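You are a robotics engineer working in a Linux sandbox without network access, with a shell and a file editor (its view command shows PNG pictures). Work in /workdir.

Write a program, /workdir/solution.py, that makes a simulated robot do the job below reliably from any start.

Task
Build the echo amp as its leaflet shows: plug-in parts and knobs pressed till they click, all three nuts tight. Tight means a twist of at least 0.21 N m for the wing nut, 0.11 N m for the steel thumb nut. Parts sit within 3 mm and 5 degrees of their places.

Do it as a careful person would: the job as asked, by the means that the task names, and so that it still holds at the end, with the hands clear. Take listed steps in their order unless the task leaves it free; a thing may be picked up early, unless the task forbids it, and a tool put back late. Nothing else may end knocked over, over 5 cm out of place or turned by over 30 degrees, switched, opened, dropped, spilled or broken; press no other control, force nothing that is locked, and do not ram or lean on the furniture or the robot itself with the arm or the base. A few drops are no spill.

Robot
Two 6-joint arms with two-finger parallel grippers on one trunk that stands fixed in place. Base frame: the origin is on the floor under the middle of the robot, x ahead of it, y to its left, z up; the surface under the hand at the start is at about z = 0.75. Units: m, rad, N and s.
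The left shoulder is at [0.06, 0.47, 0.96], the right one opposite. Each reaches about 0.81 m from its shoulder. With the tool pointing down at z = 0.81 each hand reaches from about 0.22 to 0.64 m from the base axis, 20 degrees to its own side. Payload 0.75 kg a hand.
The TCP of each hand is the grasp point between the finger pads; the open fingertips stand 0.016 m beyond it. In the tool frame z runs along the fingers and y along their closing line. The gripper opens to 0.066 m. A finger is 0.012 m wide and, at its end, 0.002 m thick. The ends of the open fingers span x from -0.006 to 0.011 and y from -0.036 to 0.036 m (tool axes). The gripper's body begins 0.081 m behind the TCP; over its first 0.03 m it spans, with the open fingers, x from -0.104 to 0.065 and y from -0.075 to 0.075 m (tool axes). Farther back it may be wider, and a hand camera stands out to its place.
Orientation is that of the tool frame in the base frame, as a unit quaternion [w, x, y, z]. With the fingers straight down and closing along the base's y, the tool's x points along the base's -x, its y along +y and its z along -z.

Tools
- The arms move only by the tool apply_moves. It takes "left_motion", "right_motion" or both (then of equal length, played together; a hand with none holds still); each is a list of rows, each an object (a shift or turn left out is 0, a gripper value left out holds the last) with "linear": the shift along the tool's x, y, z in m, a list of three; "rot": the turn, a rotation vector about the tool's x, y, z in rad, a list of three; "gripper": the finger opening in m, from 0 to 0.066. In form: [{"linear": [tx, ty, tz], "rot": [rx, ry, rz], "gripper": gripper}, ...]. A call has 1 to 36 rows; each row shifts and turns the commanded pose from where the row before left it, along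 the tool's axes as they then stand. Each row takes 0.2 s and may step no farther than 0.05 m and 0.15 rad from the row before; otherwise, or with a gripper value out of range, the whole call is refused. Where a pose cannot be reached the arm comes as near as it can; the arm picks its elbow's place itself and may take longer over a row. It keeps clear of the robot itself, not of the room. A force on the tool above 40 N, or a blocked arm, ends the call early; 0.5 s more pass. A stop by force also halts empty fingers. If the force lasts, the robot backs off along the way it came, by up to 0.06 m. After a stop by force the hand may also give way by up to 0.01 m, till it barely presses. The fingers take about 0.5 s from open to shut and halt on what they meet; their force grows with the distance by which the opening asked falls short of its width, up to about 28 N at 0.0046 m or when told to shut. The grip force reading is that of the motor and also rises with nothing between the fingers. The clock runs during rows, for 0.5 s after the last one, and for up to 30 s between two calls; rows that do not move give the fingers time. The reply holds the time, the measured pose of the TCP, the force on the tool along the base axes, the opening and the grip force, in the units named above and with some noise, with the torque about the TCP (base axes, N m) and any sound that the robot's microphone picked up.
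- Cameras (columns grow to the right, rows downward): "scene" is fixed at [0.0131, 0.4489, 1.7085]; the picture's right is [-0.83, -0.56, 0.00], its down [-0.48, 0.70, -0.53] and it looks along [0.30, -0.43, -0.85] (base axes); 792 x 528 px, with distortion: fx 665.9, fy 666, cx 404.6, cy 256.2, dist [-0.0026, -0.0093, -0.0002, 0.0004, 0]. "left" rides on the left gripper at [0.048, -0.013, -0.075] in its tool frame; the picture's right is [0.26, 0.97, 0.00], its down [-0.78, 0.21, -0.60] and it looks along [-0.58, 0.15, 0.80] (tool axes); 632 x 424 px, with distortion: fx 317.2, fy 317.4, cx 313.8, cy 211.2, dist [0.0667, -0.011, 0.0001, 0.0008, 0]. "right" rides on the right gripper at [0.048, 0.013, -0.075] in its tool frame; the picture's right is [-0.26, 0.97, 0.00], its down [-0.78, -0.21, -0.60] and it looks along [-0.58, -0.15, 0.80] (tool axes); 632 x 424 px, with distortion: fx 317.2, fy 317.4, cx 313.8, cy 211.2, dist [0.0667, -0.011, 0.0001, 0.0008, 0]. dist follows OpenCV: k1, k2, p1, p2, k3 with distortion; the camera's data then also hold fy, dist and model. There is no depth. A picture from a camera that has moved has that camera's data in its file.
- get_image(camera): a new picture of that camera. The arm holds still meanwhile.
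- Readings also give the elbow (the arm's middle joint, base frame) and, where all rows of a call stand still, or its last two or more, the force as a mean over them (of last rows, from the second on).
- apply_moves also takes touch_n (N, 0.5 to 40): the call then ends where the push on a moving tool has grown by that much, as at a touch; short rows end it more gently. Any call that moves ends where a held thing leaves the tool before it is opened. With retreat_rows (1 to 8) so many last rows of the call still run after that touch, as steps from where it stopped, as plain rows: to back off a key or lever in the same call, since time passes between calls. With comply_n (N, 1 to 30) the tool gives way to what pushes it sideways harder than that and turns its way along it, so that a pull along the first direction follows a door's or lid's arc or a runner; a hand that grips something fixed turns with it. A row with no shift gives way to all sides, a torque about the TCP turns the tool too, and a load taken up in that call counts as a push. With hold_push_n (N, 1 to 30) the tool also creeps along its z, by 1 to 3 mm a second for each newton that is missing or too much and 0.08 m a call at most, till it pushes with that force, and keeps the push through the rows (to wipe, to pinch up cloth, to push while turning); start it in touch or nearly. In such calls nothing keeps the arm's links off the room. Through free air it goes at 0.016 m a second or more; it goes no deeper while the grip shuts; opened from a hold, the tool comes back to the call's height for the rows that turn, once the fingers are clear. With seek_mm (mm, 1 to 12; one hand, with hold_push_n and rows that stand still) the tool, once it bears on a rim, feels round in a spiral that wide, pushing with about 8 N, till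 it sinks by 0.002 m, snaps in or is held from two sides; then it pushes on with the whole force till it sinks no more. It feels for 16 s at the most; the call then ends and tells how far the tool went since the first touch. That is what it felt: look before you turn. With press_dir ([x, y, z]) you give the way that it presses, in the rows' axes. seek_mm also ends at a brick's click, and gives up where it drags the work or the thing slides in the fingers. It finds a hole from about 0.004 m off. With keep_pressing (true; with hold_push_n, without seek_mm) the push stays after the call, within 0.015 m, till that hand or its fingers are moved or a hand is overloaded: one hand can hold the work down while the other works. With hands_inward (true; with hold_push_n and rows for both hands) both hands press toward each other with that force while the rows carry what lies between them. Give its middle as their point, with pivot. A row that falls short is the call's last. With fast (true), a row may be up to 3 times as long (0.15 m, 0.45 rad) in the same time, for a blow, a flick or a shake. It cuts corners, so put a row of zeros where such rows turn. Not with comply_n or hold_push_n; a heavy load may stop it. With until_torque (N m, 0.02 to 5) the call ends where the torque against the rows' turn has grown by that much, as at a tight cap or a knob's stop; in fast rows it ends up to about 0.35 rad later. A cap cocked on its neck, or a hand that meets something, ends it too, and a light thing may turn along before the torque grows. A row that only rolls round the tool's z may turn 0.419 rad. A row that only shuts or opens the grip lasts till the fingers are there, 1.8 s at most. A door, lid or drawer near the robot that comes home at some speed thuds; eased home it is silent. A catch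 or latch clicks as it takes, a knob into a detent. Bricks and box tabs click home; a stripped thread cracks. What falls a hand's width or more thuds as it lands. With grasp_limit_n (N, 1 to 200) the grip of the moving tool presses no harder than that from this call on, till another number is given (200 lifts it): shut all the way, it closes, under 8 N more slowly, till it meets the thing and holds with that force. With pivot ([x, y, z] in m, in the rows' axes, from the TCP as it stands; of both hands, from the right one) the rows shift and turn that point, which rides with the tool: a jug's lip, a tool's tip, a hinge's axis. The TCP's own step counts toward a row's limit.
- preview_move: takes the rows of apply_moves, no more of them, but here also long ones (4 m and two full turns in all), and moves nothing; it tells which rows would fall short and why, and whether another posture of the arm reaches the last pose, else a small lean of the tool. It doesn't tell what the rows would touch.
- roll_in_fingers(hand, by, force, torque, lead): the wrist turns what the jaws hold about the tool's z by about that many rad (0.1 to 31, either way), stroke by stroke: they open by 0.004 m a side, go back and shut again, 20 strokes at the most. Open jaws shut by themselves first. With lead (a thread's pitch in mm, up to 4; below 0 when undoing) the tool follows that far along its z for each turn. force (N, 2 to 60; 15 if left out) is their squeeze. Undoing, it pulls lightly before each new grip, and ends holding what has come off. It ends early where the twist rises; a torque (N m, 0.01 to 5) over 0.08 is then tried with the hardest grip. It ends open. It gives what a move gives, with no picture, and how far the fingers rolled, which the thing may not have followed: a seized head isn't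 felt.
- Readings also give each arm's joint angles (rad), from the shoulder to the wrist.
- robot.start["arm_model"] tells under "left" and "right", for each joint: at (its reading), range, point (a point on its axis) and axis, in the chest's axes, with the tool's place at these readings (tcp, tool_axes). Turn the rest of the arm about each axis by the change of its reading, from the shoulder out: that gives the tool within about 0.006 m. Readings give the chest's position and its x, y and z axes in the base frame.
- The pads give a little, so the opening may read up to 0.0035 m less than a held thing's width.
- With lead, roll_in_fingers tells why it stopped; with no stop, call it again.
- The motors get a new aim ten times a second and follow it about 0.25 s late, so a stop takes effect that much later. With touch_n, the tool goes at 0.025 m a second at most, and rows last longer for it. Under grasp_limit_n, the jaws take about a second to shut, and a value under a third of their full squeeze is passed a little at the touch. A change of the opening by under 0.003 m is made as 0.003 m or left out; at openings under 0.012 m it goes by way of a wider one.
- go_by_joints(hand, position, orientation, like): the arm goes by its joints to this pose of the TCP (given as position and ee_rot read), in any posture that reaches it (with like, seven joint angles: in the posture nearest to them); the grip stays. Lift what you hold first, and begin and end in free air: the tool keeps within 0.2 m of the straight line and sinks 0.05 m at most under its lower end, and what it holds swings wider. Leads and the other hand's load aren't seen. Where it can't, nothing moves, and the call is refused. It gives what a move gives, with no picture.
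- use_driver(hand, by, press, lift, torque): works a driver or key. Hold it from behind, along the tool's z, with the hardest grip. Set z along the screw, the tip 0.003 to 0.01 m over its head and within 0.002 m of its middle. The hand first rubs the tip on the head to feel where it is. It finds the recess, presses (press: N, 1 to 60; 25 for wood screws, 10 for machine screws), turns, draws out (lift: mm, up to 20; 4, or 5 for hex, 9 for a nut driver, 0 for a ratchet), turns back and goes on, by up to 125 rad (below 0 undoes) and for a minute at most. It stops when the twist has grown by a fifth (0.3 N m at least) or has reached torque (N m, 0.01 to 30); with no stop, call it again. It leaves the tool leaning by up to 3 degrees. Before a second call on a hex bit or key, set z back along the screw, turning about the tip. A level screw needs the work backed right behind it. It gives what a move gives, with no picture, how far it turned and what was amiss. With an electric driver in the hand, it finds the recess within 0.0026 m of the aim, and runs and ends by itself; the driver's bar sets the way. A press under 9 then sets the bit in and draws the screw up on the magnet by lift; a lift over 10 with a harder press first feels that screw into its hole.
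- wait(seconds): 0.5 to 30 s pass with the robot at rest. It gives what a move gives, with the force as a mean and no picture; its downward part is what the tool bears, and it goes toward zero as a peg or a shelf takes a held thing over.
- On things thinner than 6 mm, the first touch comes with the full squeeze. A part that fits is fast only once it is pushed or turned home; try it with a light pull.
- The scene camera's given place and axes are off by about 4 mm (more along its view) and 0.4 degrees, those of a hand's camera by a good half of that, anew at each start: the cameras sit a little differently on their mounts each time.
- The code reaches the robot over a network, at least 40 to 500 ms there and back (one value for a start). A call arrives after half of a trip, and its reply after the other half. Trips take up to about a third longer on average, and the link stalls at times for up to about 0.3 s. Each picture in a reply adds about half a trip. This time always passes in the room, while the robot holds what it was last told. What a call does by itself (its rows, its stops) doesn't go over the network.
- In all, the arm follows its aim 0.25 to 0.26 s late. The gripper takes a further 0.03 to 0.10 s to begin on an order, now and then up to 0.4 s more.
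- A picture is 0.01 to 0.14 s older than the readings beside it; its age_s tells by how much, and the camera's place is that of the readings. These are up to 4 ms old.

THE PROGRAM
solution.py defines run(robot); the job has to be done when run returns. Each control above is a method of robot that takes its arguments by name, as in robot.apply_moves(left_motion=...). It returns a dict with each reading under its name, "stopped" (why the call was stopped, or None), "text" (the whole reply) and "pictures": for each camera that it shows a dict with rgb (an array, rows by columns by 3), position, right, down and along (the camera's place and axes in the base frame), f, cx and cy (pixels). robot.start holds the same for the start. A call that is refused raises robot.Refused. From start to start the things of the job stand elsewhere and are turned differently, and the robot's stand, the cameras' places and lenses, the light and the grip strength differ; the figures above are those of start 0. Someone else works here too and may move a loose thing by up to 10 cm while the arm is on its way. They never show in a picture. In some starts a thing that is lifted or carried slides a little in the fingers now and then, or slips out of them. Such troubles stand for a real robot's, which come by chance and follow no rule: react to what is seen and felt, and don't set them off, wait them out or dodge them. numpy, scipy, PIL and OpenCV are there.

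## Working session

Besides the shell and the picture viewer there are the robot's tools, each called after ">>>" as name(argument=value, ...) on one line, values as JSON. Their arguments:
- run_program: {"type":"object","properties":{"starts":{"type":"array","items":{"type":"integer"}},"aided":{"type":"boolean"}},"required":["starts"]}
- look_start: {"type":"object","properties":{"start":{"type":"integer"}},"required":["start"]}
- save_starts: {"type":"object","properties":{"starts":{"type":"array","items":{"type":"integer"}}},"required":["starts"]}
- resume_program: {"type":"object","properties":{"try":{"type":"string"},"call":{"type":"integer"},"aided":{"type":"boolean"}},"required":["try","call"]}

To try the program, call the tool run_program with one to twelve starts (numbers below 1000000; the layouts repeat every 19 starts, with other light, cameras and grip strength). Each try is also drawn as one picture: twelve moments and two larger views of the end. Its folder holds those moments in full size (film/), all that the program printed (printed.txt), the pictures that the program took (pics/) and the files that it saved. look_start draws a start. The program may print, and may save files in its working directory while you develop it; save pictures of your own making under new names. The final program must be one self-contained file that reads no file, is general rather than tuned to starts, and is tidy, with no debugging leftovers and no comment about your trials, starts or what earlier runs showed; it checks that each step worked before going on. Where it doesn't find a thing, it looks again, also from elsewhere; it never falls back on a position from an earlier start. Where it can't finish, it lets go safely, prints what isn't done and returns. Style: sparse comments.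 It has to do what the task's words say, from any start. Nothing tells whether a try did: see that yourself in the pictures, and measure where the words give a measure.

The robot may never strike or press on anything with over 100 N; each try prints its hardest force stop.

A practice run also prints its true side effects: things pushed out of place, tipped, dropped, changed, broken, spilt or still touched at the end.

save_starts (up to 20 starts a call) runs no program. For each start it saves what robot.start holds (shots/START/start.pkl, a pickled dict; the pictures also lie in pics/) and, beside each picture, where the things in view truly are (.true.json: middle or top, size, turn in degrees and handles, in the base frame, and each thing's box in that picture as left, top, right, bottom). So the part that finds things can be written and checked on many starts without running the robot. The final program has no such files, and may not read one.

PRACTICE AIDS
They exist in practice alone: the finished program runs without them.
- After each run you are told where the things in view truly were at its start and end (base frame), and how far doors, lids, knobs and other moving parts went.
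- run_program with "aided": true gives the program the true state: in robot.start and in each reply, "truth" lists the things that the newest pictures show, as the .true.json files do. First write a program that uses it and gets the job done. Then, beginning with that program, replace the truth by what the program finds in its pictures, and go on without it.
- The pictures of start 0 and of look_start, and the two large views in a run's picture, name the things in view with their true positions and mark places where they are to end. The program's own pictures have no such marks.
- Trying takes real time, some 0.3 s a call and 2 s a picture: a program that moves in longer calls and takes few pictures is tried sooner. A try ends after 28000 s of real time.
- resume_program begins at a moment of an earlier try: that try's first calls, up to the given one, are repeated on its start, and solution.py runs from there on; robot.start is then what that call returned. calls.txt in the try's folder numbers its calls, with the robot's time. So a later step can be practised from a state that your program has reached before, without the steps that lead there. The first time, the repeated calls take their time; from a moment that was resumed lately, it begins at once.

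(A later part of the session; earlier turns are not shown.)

```bash
cd /workdir; ls; ls dev dev/src; wc -l dev/src/*
```

```text
dev
pics
runs
shots
solution.py
start0
dev:
__pycache__
_p.py
around.py
bench.py
build.py
ch_poses.pkl
core.py
crop.py
devkit.py
devmodels.py
e1.py
e10.py
e11.py
e12.py
e13.py
e14.py
e15.py
e16.py
e17.py
e2.py
e3.py
e4.py
e5.py
e6.py
e7.py
e8.py
e9.py
ed.py
fallback_056.py
fl.sh
jl.py
kin.py
meas.py
mem.py
mon.sh
old
par.json
plot.py
refine.py
s1_0.state
sheet.py
show.py
src
sv.py
t1.py
t10.py
t11.py
t12.py
t13.py
t14.py
t15.py
t16.py
t17.py
t18.py
t19.py
t2.py
t20.py
t21.py
t22.py
t23.py
t24.py
t25.py
t26.py
t27.py
t28.py
t3.py
t30.py
t31.py
t32.py
t33.py
t34.py
t4.py
t5.py
t6.py
t7.py
t8.py
t9.py
top.py
tr.py

dev/src:
p1_geom.py
p2_parts.py
p3_vision.py
p4_filter.py
p5_arm.py
p6_room.py
p7_find.py
p8_world.py
p9_bench.py
pA_job.py
   256 dev/src/p1_geom.py
   296 dev/src/p2_parts.py
   244 dev/src/p3_vision.py
    83 dev/src/p4_filter.py
   244 dev/src/p5_arm.py
   141 dev/src/p6_room.py
   188 dev/src/p7_find.py
   350 dev/src/p8_world.py
   456 dev/src/p9_bench.py
   153 dev/src/pA_job.py
  2411 total
```

```bash
cd /workdir/dev; cat src/p8_world.py
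```

```text
# ---------------------------------------------------------------- the table and its things

LYING = np.diag(np.r_[1, 1, 0.3, 0.6 * DEG, 0.6 * DEG, 3 * DEG] ** 2)
PROPPED = spread((1, 1, 3), (2, 2, 3))
FALLEN = spread((1, 1, 2), (4, 4, 3))
UNCALIBRATED = spread((15, 15, 12), (4, 4, 6))
ROUGH = spread((6, 6, 1.5), (0.5, 0.5, 8))
SLIPPED = spread((3, 3, 3), (5, 5, 3))
NUDGED = spread((4, 4, 0.3), (0.5, 0.5, 6))
JOLTED = spread((0.7, 0.7, 0), (0, 0, 0.25))
SHOVED = spread((4, 4, 0), (0, 0, 2))
SET_DOWN = spread((1.5, 1.5, 0.3), (0.4, 0.4, 3))
HAULED = spread((3, 3, 1), (0.1, 0.1, 2))
SEATED = spread((0.6, 0.6, 0.2), (0.25, 0.25, 1))
THREADED = spread((0.3, 0.3, 0.5), (0.3, 0.3, 1))
REGRASP = 3.0
LARGE_MARKS, SMALL_MARKS = (HOOD, MAIN, CHASSIS), (TONE, NUT, KNOB)
IN_HAND = spread((1.5, 0.6, 1.0), (1, 2, 1.5))
FINGERS = {side: finger_shape(side, 0) for side in (-1, 1)}
FINGER_COVERS = {side: finger_shape(side, 1.0) for side in (-1, 1)}


class Thing(Frame):
    def __init__(self, kalman, kind, T, cov):
        super().__init__(kalman, None, T, cov)
        self.kind, self.shape, self.name, self.mounted = kind, kind.shape, kind.name, kind is CHASSIS
        self.top_known, self.two_way = not kind.badge, kind.lies or tilt_of(T) > 1
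        self.regrasps, self.fit = 0, None

    @property
    def middle(self):
        return apply(self.T, self.shape.middle)

    @property
    def perched(self):
        return not self.parent and self.kind.perch > 2 and self.place[Z] > TABLE_Z + 2 and tilt_of(self.T) < 0.3


class Site:
    """Where a part belongs: on which other site, how high above its seat it enters, and which points must line up."""

    def __init__(self, kind, under, place, entry=0.0, keys=((0, 0, 0),), play=0.6, clicks=False, torque=0.0):
        self.kind, self.under, self.local, self.entry = kind, under, pose(place), entry
        self.keys, self.play, self.clicks, self.torque = np.array(keys, float), play, clicks, torque
        self.part, self.arm, self.done = None, None, False

    @property
    def base(self):
        return self.under.part

    @property
    def T(self):
        return (self.base or self.under).T @ self.local

    def miss(self, thing):
        """How far the thing's key points are off sideways, and how high above the seat."""
        off = apply(inverse(self.T) @ thing.T, self.keys) - self.keys
        return norm(off[:, :2]).max(), off[:, Z].mean()

    def adopt(self, part, height, cov):
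        """From now on the part rides on the amp, so high above its seat."""
        self.part, part.mounted = part, True
        part.reset(self.base, self.local @ pose((0, 0, height), about(Z, yaw_of(inverse(self.T) @ part.T))), cov)

    def disown(self):
        """Counts the part as loose again."""
        self.part.attach(None)
        self.part.mounted, self.part = False, None


def leaflet(chassis):
    """The sites in the order of the leaflet's steps."""
    def socket(kind, x, y, *_, **options):
        return Site(kind, main, (x, y, 1.6), 4.7, clicks=True, **options)

    root = Site(CHASSIS, None, (0, 0, 0))
    root.part = chassis
    tone = Site(TONE, root, (0, -46, 30), 8.5, [(-71, 6, 0), (71, 6, 0)], 0.8)
    main = Site(MAIN, root, (34, 30, 17.1), 8.5, [(-53, -22, 0), (53, -22, 0)], 0.8)
    return [Site(RING, root, (*POST, 7), 46), Site(DISC, root, (*POST, 33), 20),
            Site(WING, root, (*POST, 41.7), 11.3, torque=0.21), tone, main,
            socket(FUSE, *SOCKETS["fuse"]), socket(RELAY, *SOCKETS["relay"]), *(socket(CAP, *at) for at in CAP_SOCKETS),
            socket(SINK, *SOCKETS["sink"], keys=[(-20, 0, 0), (20, 0, 0)]),
            socket(BLUE_MODULE, *SOCKETS["blue"]), socket(RED_MODULE, *SOCKETS["red"]),
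            Site(HOOD, root, (0, 0, 7), 15.4, [(*at, 0) for at in STUDS], 0.9),
            *(Site(NUT, root, (*at, 61), 11, torque=0.11) for at in STUDS),
            *(Site(KNOB, tone, (x, 0, 33), 12, clicks=True) for x, _ in SHAFTS)]


class World:
    """The table with its things, as far as the cameras have shown them."""

    def __init__(self, robot):
        self.robot, self.kalman, self.things = robot, Filter(), []
        self.arms = [Arm(robot, self.kalman, name) for name in HANDS]
        self.ground, self.searched = np.full(Room.SIZE, TABLE_Z, np.float32), PLAN[..., X] < 660
        self.sites, self.origins, self.lost, self.in_vain, self.amp_seen = [], {}, {}, 0, False

    @property
    def chassis(self):
        return self.things[0]

    def other(self, arm):
        return self.arms[arm is self.arms[0]]

    def add(self, kind, T, cov):
        self.things.append(Thing(self.kalman, kind, T, cov))
        return self.things[-1]

    def forget(self, thing):
        """Strikes a loose thing off, so that it is looked for anew."""
        self.things.remove(thing)
        self.lost[thing.kind] = thing.place

    def lose(self, thing, how):
        if not thing.mounted:
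            self.forget(thing)
        raise Failed(f"the {thing.name} {how}")

    def all_of(self, kind):
        return [thing for thing in self.things if thing.kind is kind]

    def loose(self):
        return [thing for thing in self.things if not thing.mounted and not thing.parent]

    def on_amp(self, thing):
        points = apply(inverse(self.chassis.T) @ thing.T, thing.shape.points)
        return (np.abs(points[:, :2]) < CHASSIS.shape.high[:2] - 5).all(1).any()

    def bodies(self, without=()):
        return [(thing.shape, thing.T) for thing in self.things if thing not in without]

    def room(self, without=()):
        return Room(self.ground, [(t.shape, t.T) for t in self.things if t not in without and t.parent not in self.arms])

    def view(self, arm, picture=None):
        picture = picture or arm.picture()
        tool = inverse(arm.camera.local)
        own = [(FINGER_COVERS[side], tool @ pose((0, side * arm.gap / 2, 0))) for side in (-1, 1)]
        view = View(picture, arm.camera.T, own, arm.gain)
        arm.gain = view.gain
        return view

    def fit(self, view, H, shape, T, others, doubt=0):
        cov = self.kalman.doubt(H) + doubt
        J = view.jacobian(apply(T, shape.middle)[None], T[:3, 3])[0]
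        reach = min(3 * np.sqrt(np.linalg.eigvalsh(J @ cov @ J.T).max()), 45)
        return view.track(shape, T, cov, others, reach if reach > 4 else 0)

    def accept(self, view, arm, H, T, fit, floor):
        soften = np.linalg.inv(np.eye(6) + fit.info @ floor)
        self.kalman.update(H, soften @ fit.info, soften @ (fit.info @ twist_between(T, fit.T) + fit.pull))
        view.camera = arm.camera.T

    def measure(self, view, arm, thing, doubt=None, least=0.55):
        """Fits a known thing to the picture and, if it matches, learns from that. With doubt, it may have shifted."""
        if not view.shows(thing.middle, thing.shape.radius):
            return False
        T, others = thing.T, [(t.shape, t.T) for t in self.things if t is not thing]
        if thing.kind in (BLUE_MODULE, RED_MODULE) and thing.perched:
            others.append((RACK, T))
        H = thing.against(arm.camera)
        mover = self.chassis if doubt is SHOVED else thing
        fit = self.fit(view, H, thing.shape, T, others)
        if doubt is not None and fit.share < 0.9:
            A = lever(mover.place, thing.place)
            fits = [self.fit(view, H, thing.shape, T, others, A @ doubt @ A.T)]
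            fits += [view.track(thing.shape, T, self.kalman.doubt(H) + doubt, others, start=raised(T, -sag))
                     for sag in (0, 4, 8, 12) if thing is arm.held]
            wider = max(fits, key=lambda fit: fit.share * min(fit.count, 30))
            if wider.share > max(fit.share + 0.08, 0.55) and wider.count > 60 * (doubt is SHOVED):
                fit = wider
        thing.fit = fit
        if fit.share < (0.4 if thing is arm.held else least) or fit.count < 15:
            return False
        step = twist_between(T, fit.T)
        surprise = (step @ fit.info @ step - 2 * np.trace(fit.info @ self.kalman.doubt(H))) / fit.count - 0.7
        if doubt is not None and surprise > 0:
            mover.loosen(doubt * min(surprise / 25, 1))
        size, ray = thing.shape.radius, thing.middle - view.camera[:3, 3]
        floor = spread(0.12, 0.15 / size / DEG)
        floor[:3, :3] += np.outer(ray, ray) * ((0.5 if thing is arm.held else 0.2) / size) ** 2
        self.accept(view, arm, H, T, fit, floor)
        return True

    def measure_fingers(self, arm, picture=None):
        view = self.view(arm, picture)
        view.own = []
        for side in (-1, 1):
            T = arm.T @ pose((0, side * arm.gap / 2, 0))
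            H = arm.against(arm.camera, T[:3, 3])
            fit = self.fit(view, H, FINGERS[side], T, [])
            if fit.share > 0.6:
                self.accept(view, arm, H, T, fit, spread(0.3, 0.3))

    def bearings(self, view, arm, but=None):
        """Measures parts of the amp, which may have slid as a whole. Tells whether one was seen."""
        seen = False
        for kind in LARGE_MARKS + SMALL_MARKS:
            for mark in self.all_of(kind):
                if mark.mounted and mark is not but:
                    seen |= self.measure(view, arm, mark, SHOVED if kind in LARGE_MARKS and not seen else None)
        return seen

    def look(self, arm, thing, doubt=None, at_amp=False):
        """Measures a thing in a new picture, and the amp too if asked. Tells whether the thing was seen."""
        view = self.view(arm)
        self.amp_seen = at_amp and self.bearings(view, arm, thing)
        return self.measure(view, arm, thing, doubt)

    def recall(self, shot):
        """The view of an earlier picture, from where its camera is now believed to have been."""
        arm, reply, picture = shot
        arm.take_in(reply)
        arm.moved_to(camera_pose(picture) @ inverse(arm.mount))
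        return self.view(arm, picture)

    def scans(self, shots, without=()):
        return [Scan(self.recall(shot), self.bodies(without)) for shot in shots]

    def sightings(self, shots):
        """Guesses at the chassis in single pictures of an arm whose errors are still unknown, the best first."""
        found = []
        for shot in shots:
            scan = Scan(self.recall(shot), [])
            found += [(merit, T, shot) for merit, T in find([scan], CHASSIS, CHASSIS.usual, PLAN[..., X] < 640, 2, UNCALIBRATED)[:1]]
            if found and found[-1][0] > 1.25:
                break
        return sorted((guess for guess in found if guess[0] > 0.75), key=lambda guess: -guess[0])

    def anchor(self, shots):
        """Finds the chassis, and by it the arms' largest errors."""
        found = [self.sightings([shot for shot in shots if shot[0] is arm]) for arm in self.arms]
        pairs = [(a, b) for a, b in itertools.product(*found) if norm(twist_between(a[1], b[1]) * (1, 1, 1, 0, 0, 250)) < 120]
        if not pairs:
            raise Failed("the chassis is not in sight")
        pair = max(pairs, key=lambda pair: pair[0][0] + pair[1][0])
        chassis = self.add(CHASSIS, CHASSIS.resting(pair[0][1]), spread((60, 60, 1), (0.1, 0.1, 20)))
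        for _, T, shot in pair:
            view, arm = self.recall(shot), shot[0]
            H = chassis.against(arm.camera)
            fit = view.track(chassis.shape, chassis.T, self.kalman.doubt(H), start=T)
            self.accept(view, arm, H, chassis.T, fit, spread(1, 0.5))
        self.study(shots, chassis)

    def study(self, shots, thing):
        """Measures a thing in all these pictures, the surest ones first."""
        for least in (0.8, 0.7, 0.55):
            shots = [shot for shot in shots if not self.measure(self.recall(shot), shot[0], thing, least=least)]

    def discover(self, shots, scans, kind):
        """Adds the missing things of a kind that the scans show. Near where one was lost, it may have fallen over."""
        count, cov = KIT[kind] - len(self.all_of(kind)), PROPPED if kind is TONE else LYING
        cov = FALLEN if kind in self.lost and kind.shape.radius > 25 else cov
        grey = np.ptp(kind.shape.colour[:3]) < 20
        least = np.clip(1.07 - 0.07 * self.in_vain, 0.8, 1.0 if grey else 0.85)
        found = find(scans, kind, kind.usual, self.searched, count + 2, cov + ROUGH)
        for rest in kind.rests if kind in self.lost else ():
            near = self.searched & (norm(PLAN - self.lost[kind][:2]) < 160 + 80 * self.in_vain)
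            found += find(scans, kind, kind.poses([rest]), near, count + 1, cov + ROUGH)
        print("|" + kind.name[:4], end="")  # DEV
        for merit, T in sorted(found, key=first, reverse=True):
            middle = apply(T, kind.shape.middle)
            if all(norm(middle - thing.middle) > 12 for thing in self.things):  # DEV
                print(f" {merit:.2f}" + "*" * int(count and merit > least), end="")  # DEV
            if count and merit > least and all(norm(middle - thing.middle) > 12 for thing in self.things):
                count -= 1
                thing = self.add(kind, kind.resting(T), cov + ROUGH * (1, 1, 0, 0, 0, 1))
                best = best_scans(scans, kind.shape, T, 3) if kind.shape.radius < 50 else range(len(shots))
                self.study([shots[k] for k in best], thing)
                for scan in scans:
                    scan.leave_out([(thing.shape, thing.T)])

    def chart(self, scans):
        """Maps what stands on the table besides the kit."""
        heights = relief(scans, self.bodies())
        self.searched = (heights >= TABLE_Z) & (heights <= TABLE_Z + CLUTTER) & (PLAN[..., X] > TABLE_EDGE - 10)
        cells = [np.clip((Room.CORNER[k] + np.arange(Room.SIZE[k]) - PLAN[0, 0, k]) / PACE + 0.5, 0, PLAN.shape[k] - 1)
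                 for k in (X, Y)]
        self.ground = heights[np.ix_(*(axis.astype(int) for axis in cells))]
        for thing in self.things:
            if thing.perched:
                Room.stamp(self.ground, apply(thing.T, thing.shape.footprint(-6 if thing.kind is MAIN else 4)))

    def confirm(self, shots, scans, thing, least=0.6):
        """Tells whether the best pictures show the thing where it is believed to be."""
        seen = [self.measure(self.recall(shots[k]), shots[k][0], thing, SHOVED if thing.mounted else SET_DOWN, least)
                for k in best_scans(scans, thing.shape, thing.T, 4)]
        print("   unconfirmed", thing.name, seen) if 2 * sum(seen) < len(seen) else None  # DEV
        return 2 * sum(seen) >= len(seen)

    def track_down(self, shots, scans, mark):
        """Finds the amp again by one of its parts, after it has been shoved."""
        chassis, before = self.chassis, self.chassis.T
        for _, T in find(scans, mark.kind, mark.kind.usual, norm(PLAN - mark.middle[:2]) < 200, 3, PROPPED + ROUGH):
            T = T if T[:3, X] @ before[:3, X] > 0 else half_turned(T, mark.shape)
            chassis.reset(None, CHASSIS.resting(T @ inverse(mark.T) @ chassis.T), HAULED)
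            self.study(shots, mark)
            if self.confirm(shots, scans, mark):
                return
        chassis.reset(None, before, HAULED)

    def review(self, shots):
        """Makes sure of the amp, and forgets the loose things that are no longer where they were."""
        for shot in shots:
            self.bearings(self.recall(shot), shot[0])
        loose, scans = self.loose(), self.scans(shots, self.things)
        mark = next(mark for kind in LARGE_MARKS for mark in self.all_of(kind) if mark.mounted)
        if not self.confirm(shots, scans, mark):
            if len(loose) == len(self.things) - 1:
                return self.things.clear()
            self.track_down(shots, scans, mark)
        scans = self.scans(shots, loose)
        for thing in loose:
            if not self.confirm(shots, scans, thing):
                self.forget(thing)

    def search_sites(self, shots):
        """Looks whether lost parts stand at the sites that they were brought to."""
        for site in self.sites:
            if site.arm and not site.part and site.kind in self.missing():
                thing = self.add(site.kind, raised(site.T, 3 * (site.torque > 0)), spread((1, 1, 3), (1, 1, 10)))
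                if self.confirm(shots, self.scans(shots, self.things), thing, 0.7) and site.miss(thing)[0] < 3:
                    site.adopt(thing, site.miss(thing)[1], SEATED)
                    site.done = not (site.clicks or site.torque) and site.miss(thing)[1] < 2
                else:
                    self.things.remove(thing)

    def take_stock(self, shots):
        """Finds the kit in the pictures of a tour, the large parts first, as they teach the arms' errors."""
        if self.things:
            self.review(shots)
        if not self.things:
            self.anchor(shots)
        for kind in self.missing():
            if kind.shape.radius > 50:
                self.discover(shots, self.scans(shots), kind)
        scans = self.scans(shots)
        self.chart(scans)
        for _ in range(2):
            for kind in self.missing():
                self.discover(shots, scans, kind)
            self.chart(scans)
        self.search_sites(shots)
        self.in_vain = self.in_vain + 1 if self.missing() else 0

    def missing(self):
        return [kind for kind, count in KIT.items() if len(self.all_of(kind)) < count]
```

```bash
cd /workdir/dev; cat src/p7_find.py; cat src/pA_job.py
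```

```text
# ---------------------------------------------------------------- finding things

PACE = 2.0
CLUTTER = 12.0
PLAN = np.stack(np.meshgrid(np.arange(240, 800, PACE), np.arange(-800, 700, PACE), indexing="ij"), -1).astype(np.float32)


def resemblance(shades, shape):
    """How much shades look like a body, and how much they speak against its edge being near."""
    strange, like = strangeness(shades), likeness(shades, shape.colour)
    return strange * like, strange * (0.35 + 0.65 * like if shape.colour[3] > 0 else like)


class Scan:
    """A view that is searched for things not yet known. It leaves out what known bodies cover."""

    def __init__(self, view, bodies):
        self.view, self.bodies = view, []
        self.open = 1 - cv2.dilate(view.cover([]), np.ones((9, 9))).astype(np.float32)
        self.leave_out(bodies)

    def leave_out(self, bodies):
        self.bodies += bodies
        self.open *= 1 - cv2.dilate(self.view.cover(bodies), np.ones((5, 5)))

    def plan(self, height):
        """The picture laid over the table's plan at this height: which cells it shows, and their shades."""
        camera, lens = np.float32(self.view.camera), self.view.lens
        drop, way = camera[Z, 3] - np.float32(TABLE_Z + height), PLAN - camera[:2, 3]
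        local = way @ camera[:2, :3] - drop * camera[Z, :3]
        steep = way[..., X] ** 2 + way[..., Y] ** 2 < (1.5 * drop) ** 2
        seen = steep & (np.maximum(np.abs(local[..., X]), 1.5 * np.abs(local[..., Y])) < 1.1 * local[..., Z])
        pixels = np.full(PLAN.shape, -9, np.float32)
        pixels[seen] = lens.project(local[seen])
        shown = sample(self.open, pixels) > 0.99
        return shown, shade(sample(self.view.rgb, pixels)[shown] * self.view.gain)

    def window(self, shape, T, widen):
        """A coarse grid of pixels round a body, with their shades and whether they are open."""
        middle = apply(inverse(self.view.camera), apply(T, shape.middle))
        pace = max(1.0, shape.radius * self.view.lens.focal[0] / middle[Z] / 18)
        half = int(widen * shape.radius * self.view.lens.focal[0] / middle[Z] / pace) + 4
        pixels = pixel_grid(*(u + pace * np.arange(-half, half + 1) for u in self.view.lens.project(middle)))
        return pixels, self.view.shades(pixels), sample(self.open, pixels)

    def stencil(self, shape, T, rays):
        """The body's colours in a window, its silhouette and a band round that."""
        _, index, colours = self.view.render(rays.reshape(-1, 3), [(shape, T)])
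        inside = np.float32(index >= 0).reshape(rays.shape[:2])
        band = cv2.dilate(inside, np.ones((7, 7))) - cv2.dilate(inside, np.ones((3, 3)))
        return colours.reshape(*inside.shape, 4), inside, band

    def slide(self, shape, poses):
        """Shifts each pose along the table to where its silhouette fits best. Returns merits and poses."""
        pixels, shades, shown = self.window(shape, poses[0], 1.9)
        edge = len(pixels) // 5
        rays = self.view.rays(pixels[edge:-edge, edge:-edge])
        own, clutter = (np.float32(values * shown) for values in resemblance(shades, shape))
        found = []
        for T in poses:
            colours, inside, band = self.stencil(shape, T, rays)
            weight = np.float32(inside * (0.25 + likeness(shade(colours), shape.colour)))
            merits = [cv2.matchTemplate(a, b, cv2.TM_CCORR) for a, b in
                      ((own, weight), (shown, weight), (clutter, band), (shown, band))]
            merits = merits[0] / (0.7 * merits[1] + 0.3 * weight.sum() + 1) - merits[2] / (merits[3] + 0.2 * band.sum() + 1)
            middle, best = apply(T, shape.middle), np.unravel_index(merits.argmax(), merits.shape)
            pixel = self.view.project(middle) + pixels[best] - pixels[edge, edge]
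            found.append((merits.max(), shifted(T, self.view.on_level(pixel, middle[Z]) - middle)))
        return found

    def judge(self, shape, T):
        """How well the body explains its pixels, and how much of it is in sight."""
        pixels, shades, shown = self.window(shape, T, 1.05)
        colours, inside, band = self.stencil(shape, T, self.view.rays(pixels))
        strange = strangeness(shades)
        agreement = np.where(colours[..., 3] > 0, 0.3 + 0.7 * strange, strange) * likeness(shades, colours)
        clutter = resemblance(shades, shape)[1]
        merit = np.average(agreement, weights=inside * shown + 1e-6) - np.average(clutter, weights=band * shown + 1e-6)
        return merit, (inside * shown).sum() / (inside.sum() + 1)

    def sharpness(self, shape, T):
        """How good a look this view gives of the body."""
        middle = apply(T, shape.middle)
        if not self.view.shows(middle):
            return 0.0
        pixels, _, shown = self.window(shape, T, 1.05)
        inside = self.stencil(shape, T, self.view.rays(pixels))[1]
        in_sight, size = (inside * shown).sum() / (inside.sum() + 1), np.sqrt(inside.sum()) * norm(pixels[0, 1] - pixels[0, 0])
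        return in_sight ** 3 * size * unit(self.view.camera[:3, 3] - middle)[Z]


def seeds(scans, shape, height, allowed, count):
    """Points of the table where a patch of the body's colour and size shows."""
    sums = np.zeros((3, *PLAN.shape[:2]), np.float32)
    for scan in scans:
        shown, shades = scan.plan(height)
        sums[:, shown] += (*resemblance(shades, shape), np.ones(len(shades)))
    size = 0.3 * np.sqrt(np.sort(shape.high - shape.low)[1:].prod()) / PACE
    own, clutter = (cv2.GaussianBlur(sums[k], (0, 0), sigma) / (cv2.GaussianBlur(sums[2], (0, 0), sigma) + 0.2)
                    for k, sigma in ((0, size), (1, 2.2 * size)))
    merit = allowed * own * (1 - clutter) ** 3
    peaks = np.argwhere((merit == cv2.dilate(merit, np.ones((7, 7)))) & (merit > 0.005))
    return [np.r_[PLAN[i, j], TABLE_Z] for i, j in sorted(peaks, key=lambda peak: -merit[tuple(peak)])[:count]]


def best_scans(scans, shape, T, count):
    sharpness = np.array([scan.sharpness(shape, T) for scan in scans])
    return [k for k in np.argsort(-sharpness)[:count] if sharpness[k] > 0.15 * sharpness.max()]


def half_turned(T, shape):
    middle = apply(T, shape.middle)
    return shifted(spin(np.pi) @ shifted(T, -middle), middle)


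def examine(scans, shape, T, cov):
    """Fits a guess to these views. Returns its merit and its pose."""
    for scan in scans:
        fit = scan.view.track(shape, T, cov, scan.bodies, 14 if shape.radius > 50 else 6)
        if fit.share > 0.45:
            T, cov = fit.T, np.linalg.inv(np.linalg.inv(cov) + 0.1 * fit.share ** 8 * fit.info)
    rows = []
    for scan in scans:
        fit = scan.view.track(shape, T, spread(1.5, 0.7), scan.bodies)
        rows.append((*scan.judge(shape, fit.T), fit.share))
    colours, in_sight, edges = np.transpose(rows)
    return (colours + edges) @ in_sight ** 2 / (in_sight @ in_sight + 0.15), T


def find(scans, kind, lies, allowed, count, cov):
    """The best candidates for a kind of part that lies in one of these ways, as merit and pose."""
    shape, leads, found = kind.shape, [], []

    def best_of(near, poses):
        return max((examine(near, shape, T, cov) for T in poses), key=first)

    for point in seeds(scans, shape, apply(lies[-1], shape.heart)[Z], allowed, count if shape.radius > 50 else 4 * count + 4):
        poses = shifted(lies, point)
        near = [scans[k] for k in best_scans(scans, shape, poses[0], 4)]
        guesses = [sorted(scan.slide(shape, poses), key=first, reverse=True)[:3] for scan in near[:2]]
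        if guesses and max(guess[0][0] for guess in guesses) > 0:
            leads.append((best_of(near, [guess[0][1] for guess in guesses])[0], near, [T for _, T in sum(guesses, [])]))
    for _, near, poses in sorted(leads, key=first, reverse=True)[:count]:
        best = best_of(near, poses)
        for _ in range(3 if best[0] > 0.5 else 0):
            rest = kind.resting(best[1])
            near = [scans[k] for k in best_scans(scans, shape, rest, 4)] or near
            before, best = best[0], best_of(near, [rest, half_turned(rest, shape)] if len(kind.turns) == 1 else [rest])
            if best[0] < before + 0.04:
                break
        found.append(best)
    return sorted(found, key=first, reverse=True)


def morph(cells, operation, size):
    disc = cv2.getStructuringElement(cv2.MORPH_ELLIPSE, (int(size / PACE) | 1,) * 2)
    return cv2.morphologyEx(cells.astype(np.uint8), operation, disc) > 0


def patch_areas(cells):
    """For each marked cell, the area of the patch that it belongs to."""
    _, labels, stats, _ = cv2.connectedComponentsWithStats(cells.astype(np.uint8))
    return cells * stats[labels, cv2.CC_STAT_AREA] * PACE ** 2


def relief(scans, bodies):
    """Heights over the plan of what is no part of the kit: low clutter, the leaning leaflet and the wall."""
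    shown, bare = np.zeros((2, *PLAN.shape[:2]))
    for scan in scans:
        cells, shades = scan.plan(2)
        shown[cells] += 1
        bare[cells] += 1 - strangeness(shades)
    areas = patch_areas(morph(bare > 0.5 * shown, cv2.MORPH_OPEN, 26))
    clear = np.argwhere(areas > 0.15 * areas.max())
    table, known = np.zeros((2, *PLAN.shape[:2]), np.uint8)
    cv2.fillConvexPoly(table, cv2.convexHull(clear[:, ::-1].astype(np.int32)), 1)
    for shape, T in bodies:
        corners = (apply(T, np.vstack(shape.hulls))[:, :2] - PLAN[0, 0]) / PACE
        cv2.fillConvexPoly(known, cv2.convexHull(corners[:, ::-1].round().astype(np.int32)), 1)
    odd = patch_areas((bare < 0.3 * shown) & (table > 0) & ~morph(known, cv2.MORPH_DILATE, 8)) > 50
    tall = odd & morph(morph(odd, cv2.MORPH_OPEN, 66), cv2.MORPH_DILATE, 30)
    behind = np.maximum.accumulate(tall & (PLAN[..., X] > 400), axis=0).cumsum(0) * PACE
    heights = np.where(table > 0, TABLE_Z + CLUTTER * odd, TABLE_Z - 1)
    heights = np.maximum(heights, (behind > 0) * (TABLE_Z + np.minimum(CLUTTER + behind / 0.215, 320)))
    heights[0], heights[int(np.percentile(clear[:, 0], 99)):] = TABLE_Z - 1, 1500
    return heights.astype(np.float32)


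# ---------------------------------------------------------------- the job

# Where a hand goes to survey its side of the table: x, y, z, yaw and lean in degrees.
TOUR = ([(320, 120, 1090, 0, 8)] + [(270, y, 960, 0, 0) for y in (20, 190, 360, 520)]
        + [(400, y, 950, 0, 12) for y in (450, 250, 70)]
        + [(480, y, 970, 90, 18) for y in (130, 250, 370)] + [(480, y, 970, -90, 18) for y in (400, 280, 160)])


class Job(Bench):
    def __init__(self, robot):
        super().__init__(robot)
        self.tours = 0

    def survey(self):
        """Tours the table with both hand cameras, each time along another way."""
        shots, offset = [], about(Z, 2.4 * self.tours) @ (30, 0, -15) * (self.tours > 0)
        self.tours += 1
        for arm in self.arms:
            side = np.sign(arm.shoulder[Y])
            for x, y, z, yaw, lean in TOUR:
                R = about(Y, -lean * DEG) @ about(Z, side * (yaw + offset[Y] / 2) * DEG) @ DOWN
                self.travel(arm, pose((x, side * y, z) + offset, R), 66)
                shots.append((arm, arm.reply, arm.picture()))
        self.keep(shots)  # DEV
        try:
            self.take_stock(shots)
        finally:
            for arm in self.arms:
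                arm.pause()

    def berth(self, chassis):
        """The shift of the chassis that brings its sites best into reach, and the loose things in its way."""
        shifts = np.array([(x, y, 0) for x in range(-220, 50, 10) for y in range(-150, 160, 10)], float)
        way = np.linspace(0, 1, 13)[:, None, None, None] * shifts[:, None]
        small = [thing for thing in self.loose() if thing.kind.perch < 2 and thing.kind is not HOOD]
        free = self.room(small + [chassis]).free_radius(apply(chassis.T, chassis.shape.footprint(0, 24)) + way).min(2)
        cost = np.where((free[2:] >= np.clip(free[0] - 1, 2, 10)).all(0) | ~shifts.any(1), 0, np.inf)
        cost += norm(shifts) / 80 + np.maximum(16 - free[-1], 0) / 8 + 0.7 * shifts.any(1)
        hinders = []
        for thing in small:
            points = apply(inverse(chassis.T), apply(thing.T, thing.shape.points[::4]) - way)
            gap = (np.abs(points[..., :2]) - chassis.shape.high[:2]).max(-1).min(2)
            hinders.append((gap < np.minimum(gap[0] - 1, 12)).any(0) | (gap[-1] < 14))
            cost += (3 if thing.kind is TONE else 1) * hinders[-1]
        for site in self.sites:
            options = []
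            for arm in self.arms:
                far = norm((site.T[:3, 3] + shifts - arm.shoulder)[:, :2]) + 20 * (site.kind is HOOD)
                handed = all(norm((thing.place - arm.shoulder)[:2]) > 700 for thing in self.all_of(site.kind))
                options.append((np.maximum(far - 550, 0) / 30) ** 2 + 50 * (site.torque > 0) * (far > 580)
                               + handed * (1.5 + site.kind.shape.radius / 25))
            cost += np.min(options, 0)
        best = cost.argmin()
        print("   berth", shifts[best], round(cost[best], 1), [thing.name for thing, hinder in zip(small, hinders) if hinder[best]])  # DEV
        return shifts[best], [thing for thing, hinder in zip(small, hinders) if hinder[best]]

    def make_room(self):
        """Clears the way and slides the chassis to where both hands reach it."""
        chassis = self.chassis
        for _ in range(3):
            shift, hindrances = self.berth(chassis)
            lane = apply(chassis.T, chassis.shape.footprint(20))
            self.clear_away(hindrances, np.r_[lane, lane + shift])
            if not shift.any():
                return
            self.haul(chassis, shifted(chassis.T, shift))

    def make_way(self, site):
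        """Puts aside the loose things that the hood would put out of reach."""
        hood = self.all_of(HOOD)[0]
        near = [thing for thing in self.loose() if thing is not hood and norm(thing.place - site.T[:3, 3]) < 220]
        self.clear_away([thing for thing in near if self.ease(thing, [hood], [(hood.shape, site.T)]) > 5],
                        apply(site.T, hood.shape.footprint(30)))

    def pick(self, site):
        """The part for a site. Like parts are shared out from right to left."""
        spare = sorted((thing for thing in self.loose() if thing.kind is site.kind), key=lambda thing: thing.place[Y])
        places = sorted(other.T[Y, 3] for other in self.sites if other.kind is site.kind and not other.part)
        if not spare:
            raise Failed(f"no {site.kind.name} is in sight")
        for thing in spare:
            if site.miss(thing)[0] < 12:
                return thing
        return spare[min(places.index(site.T[Y, 3]), len(spare) - 1)]

    def fill(self, site):
        """Does one step of the leaflet. A part that will not click is taken out, and turned over if it may be upside down."""
        thing = site.part or self.pick(site)
        if site.kind is HOOD and not site.part:
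            self.make_way(site)
        for _ in range(3):
            if not site.part:
                self.insert(thing, site)
            if site.torque:
                self.screw(site)
            elif site.clicks and not site.done:
                self.push_home(site)
            if site.done:
                return self.reseat(site)
            site.disown()
            if not site.clicks:
                break
            if thing.two_way:
                thing.local = thing.local @ site.kind.flip
        raise Failed(f"the {site.kind.name} is not seated")

    def reseat(self, site):
        """Presses the plug-in parts round a site again if one was heard to come loose."""
        if "pop" in site.arm.heard:
            for other in self.sites:
                if other.clicks and other.done and norm(other.T[:3, 3] - site.T[:3, 3]) < 45:
                    other.done = False
                    self.push_home(other)
                    other.done = True

    def work(self):
        """Goes on from where the job stands."""
        self.survey()
        if not any(site.part for site in self.sites):
            if self.missing():
                self.survey()
            self.sites = leaflet(self.chassis)
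            self.make_room()
        for site in self.undone():
            self.fill(site)

    def undone(self):
        return [site for site in self.sites if not site.done]

    def build(self):
        """Works till the amp is built or the same step has gone wrong several times."""
        for arm in self.arms:
            self.measure_fingers(arm, self.robot.start["pictures"][arm.name])
        setbacks = []
        while setbacks.count(len(self.undone())) < 5:
            try:
                return self.work()
            except Failed as trouble:
                print(f"Setback: {trouble}.")
                setbacks.append(len(self.undone()))
                for arm in self.arms:
                    if not arm.parked:
                        self.free(arm)


def run(robot):
    job = Job(robot)
    job.build()
    for arm in job.arms:
        with suppress(Failed):
            job.park(arm)
    undone = [site.kind.name for site in job.undone()] if job.sites else ["everything"]
    print("Not done: " + ", ".join(undone) + "." if undone else "The amp is built.")
```

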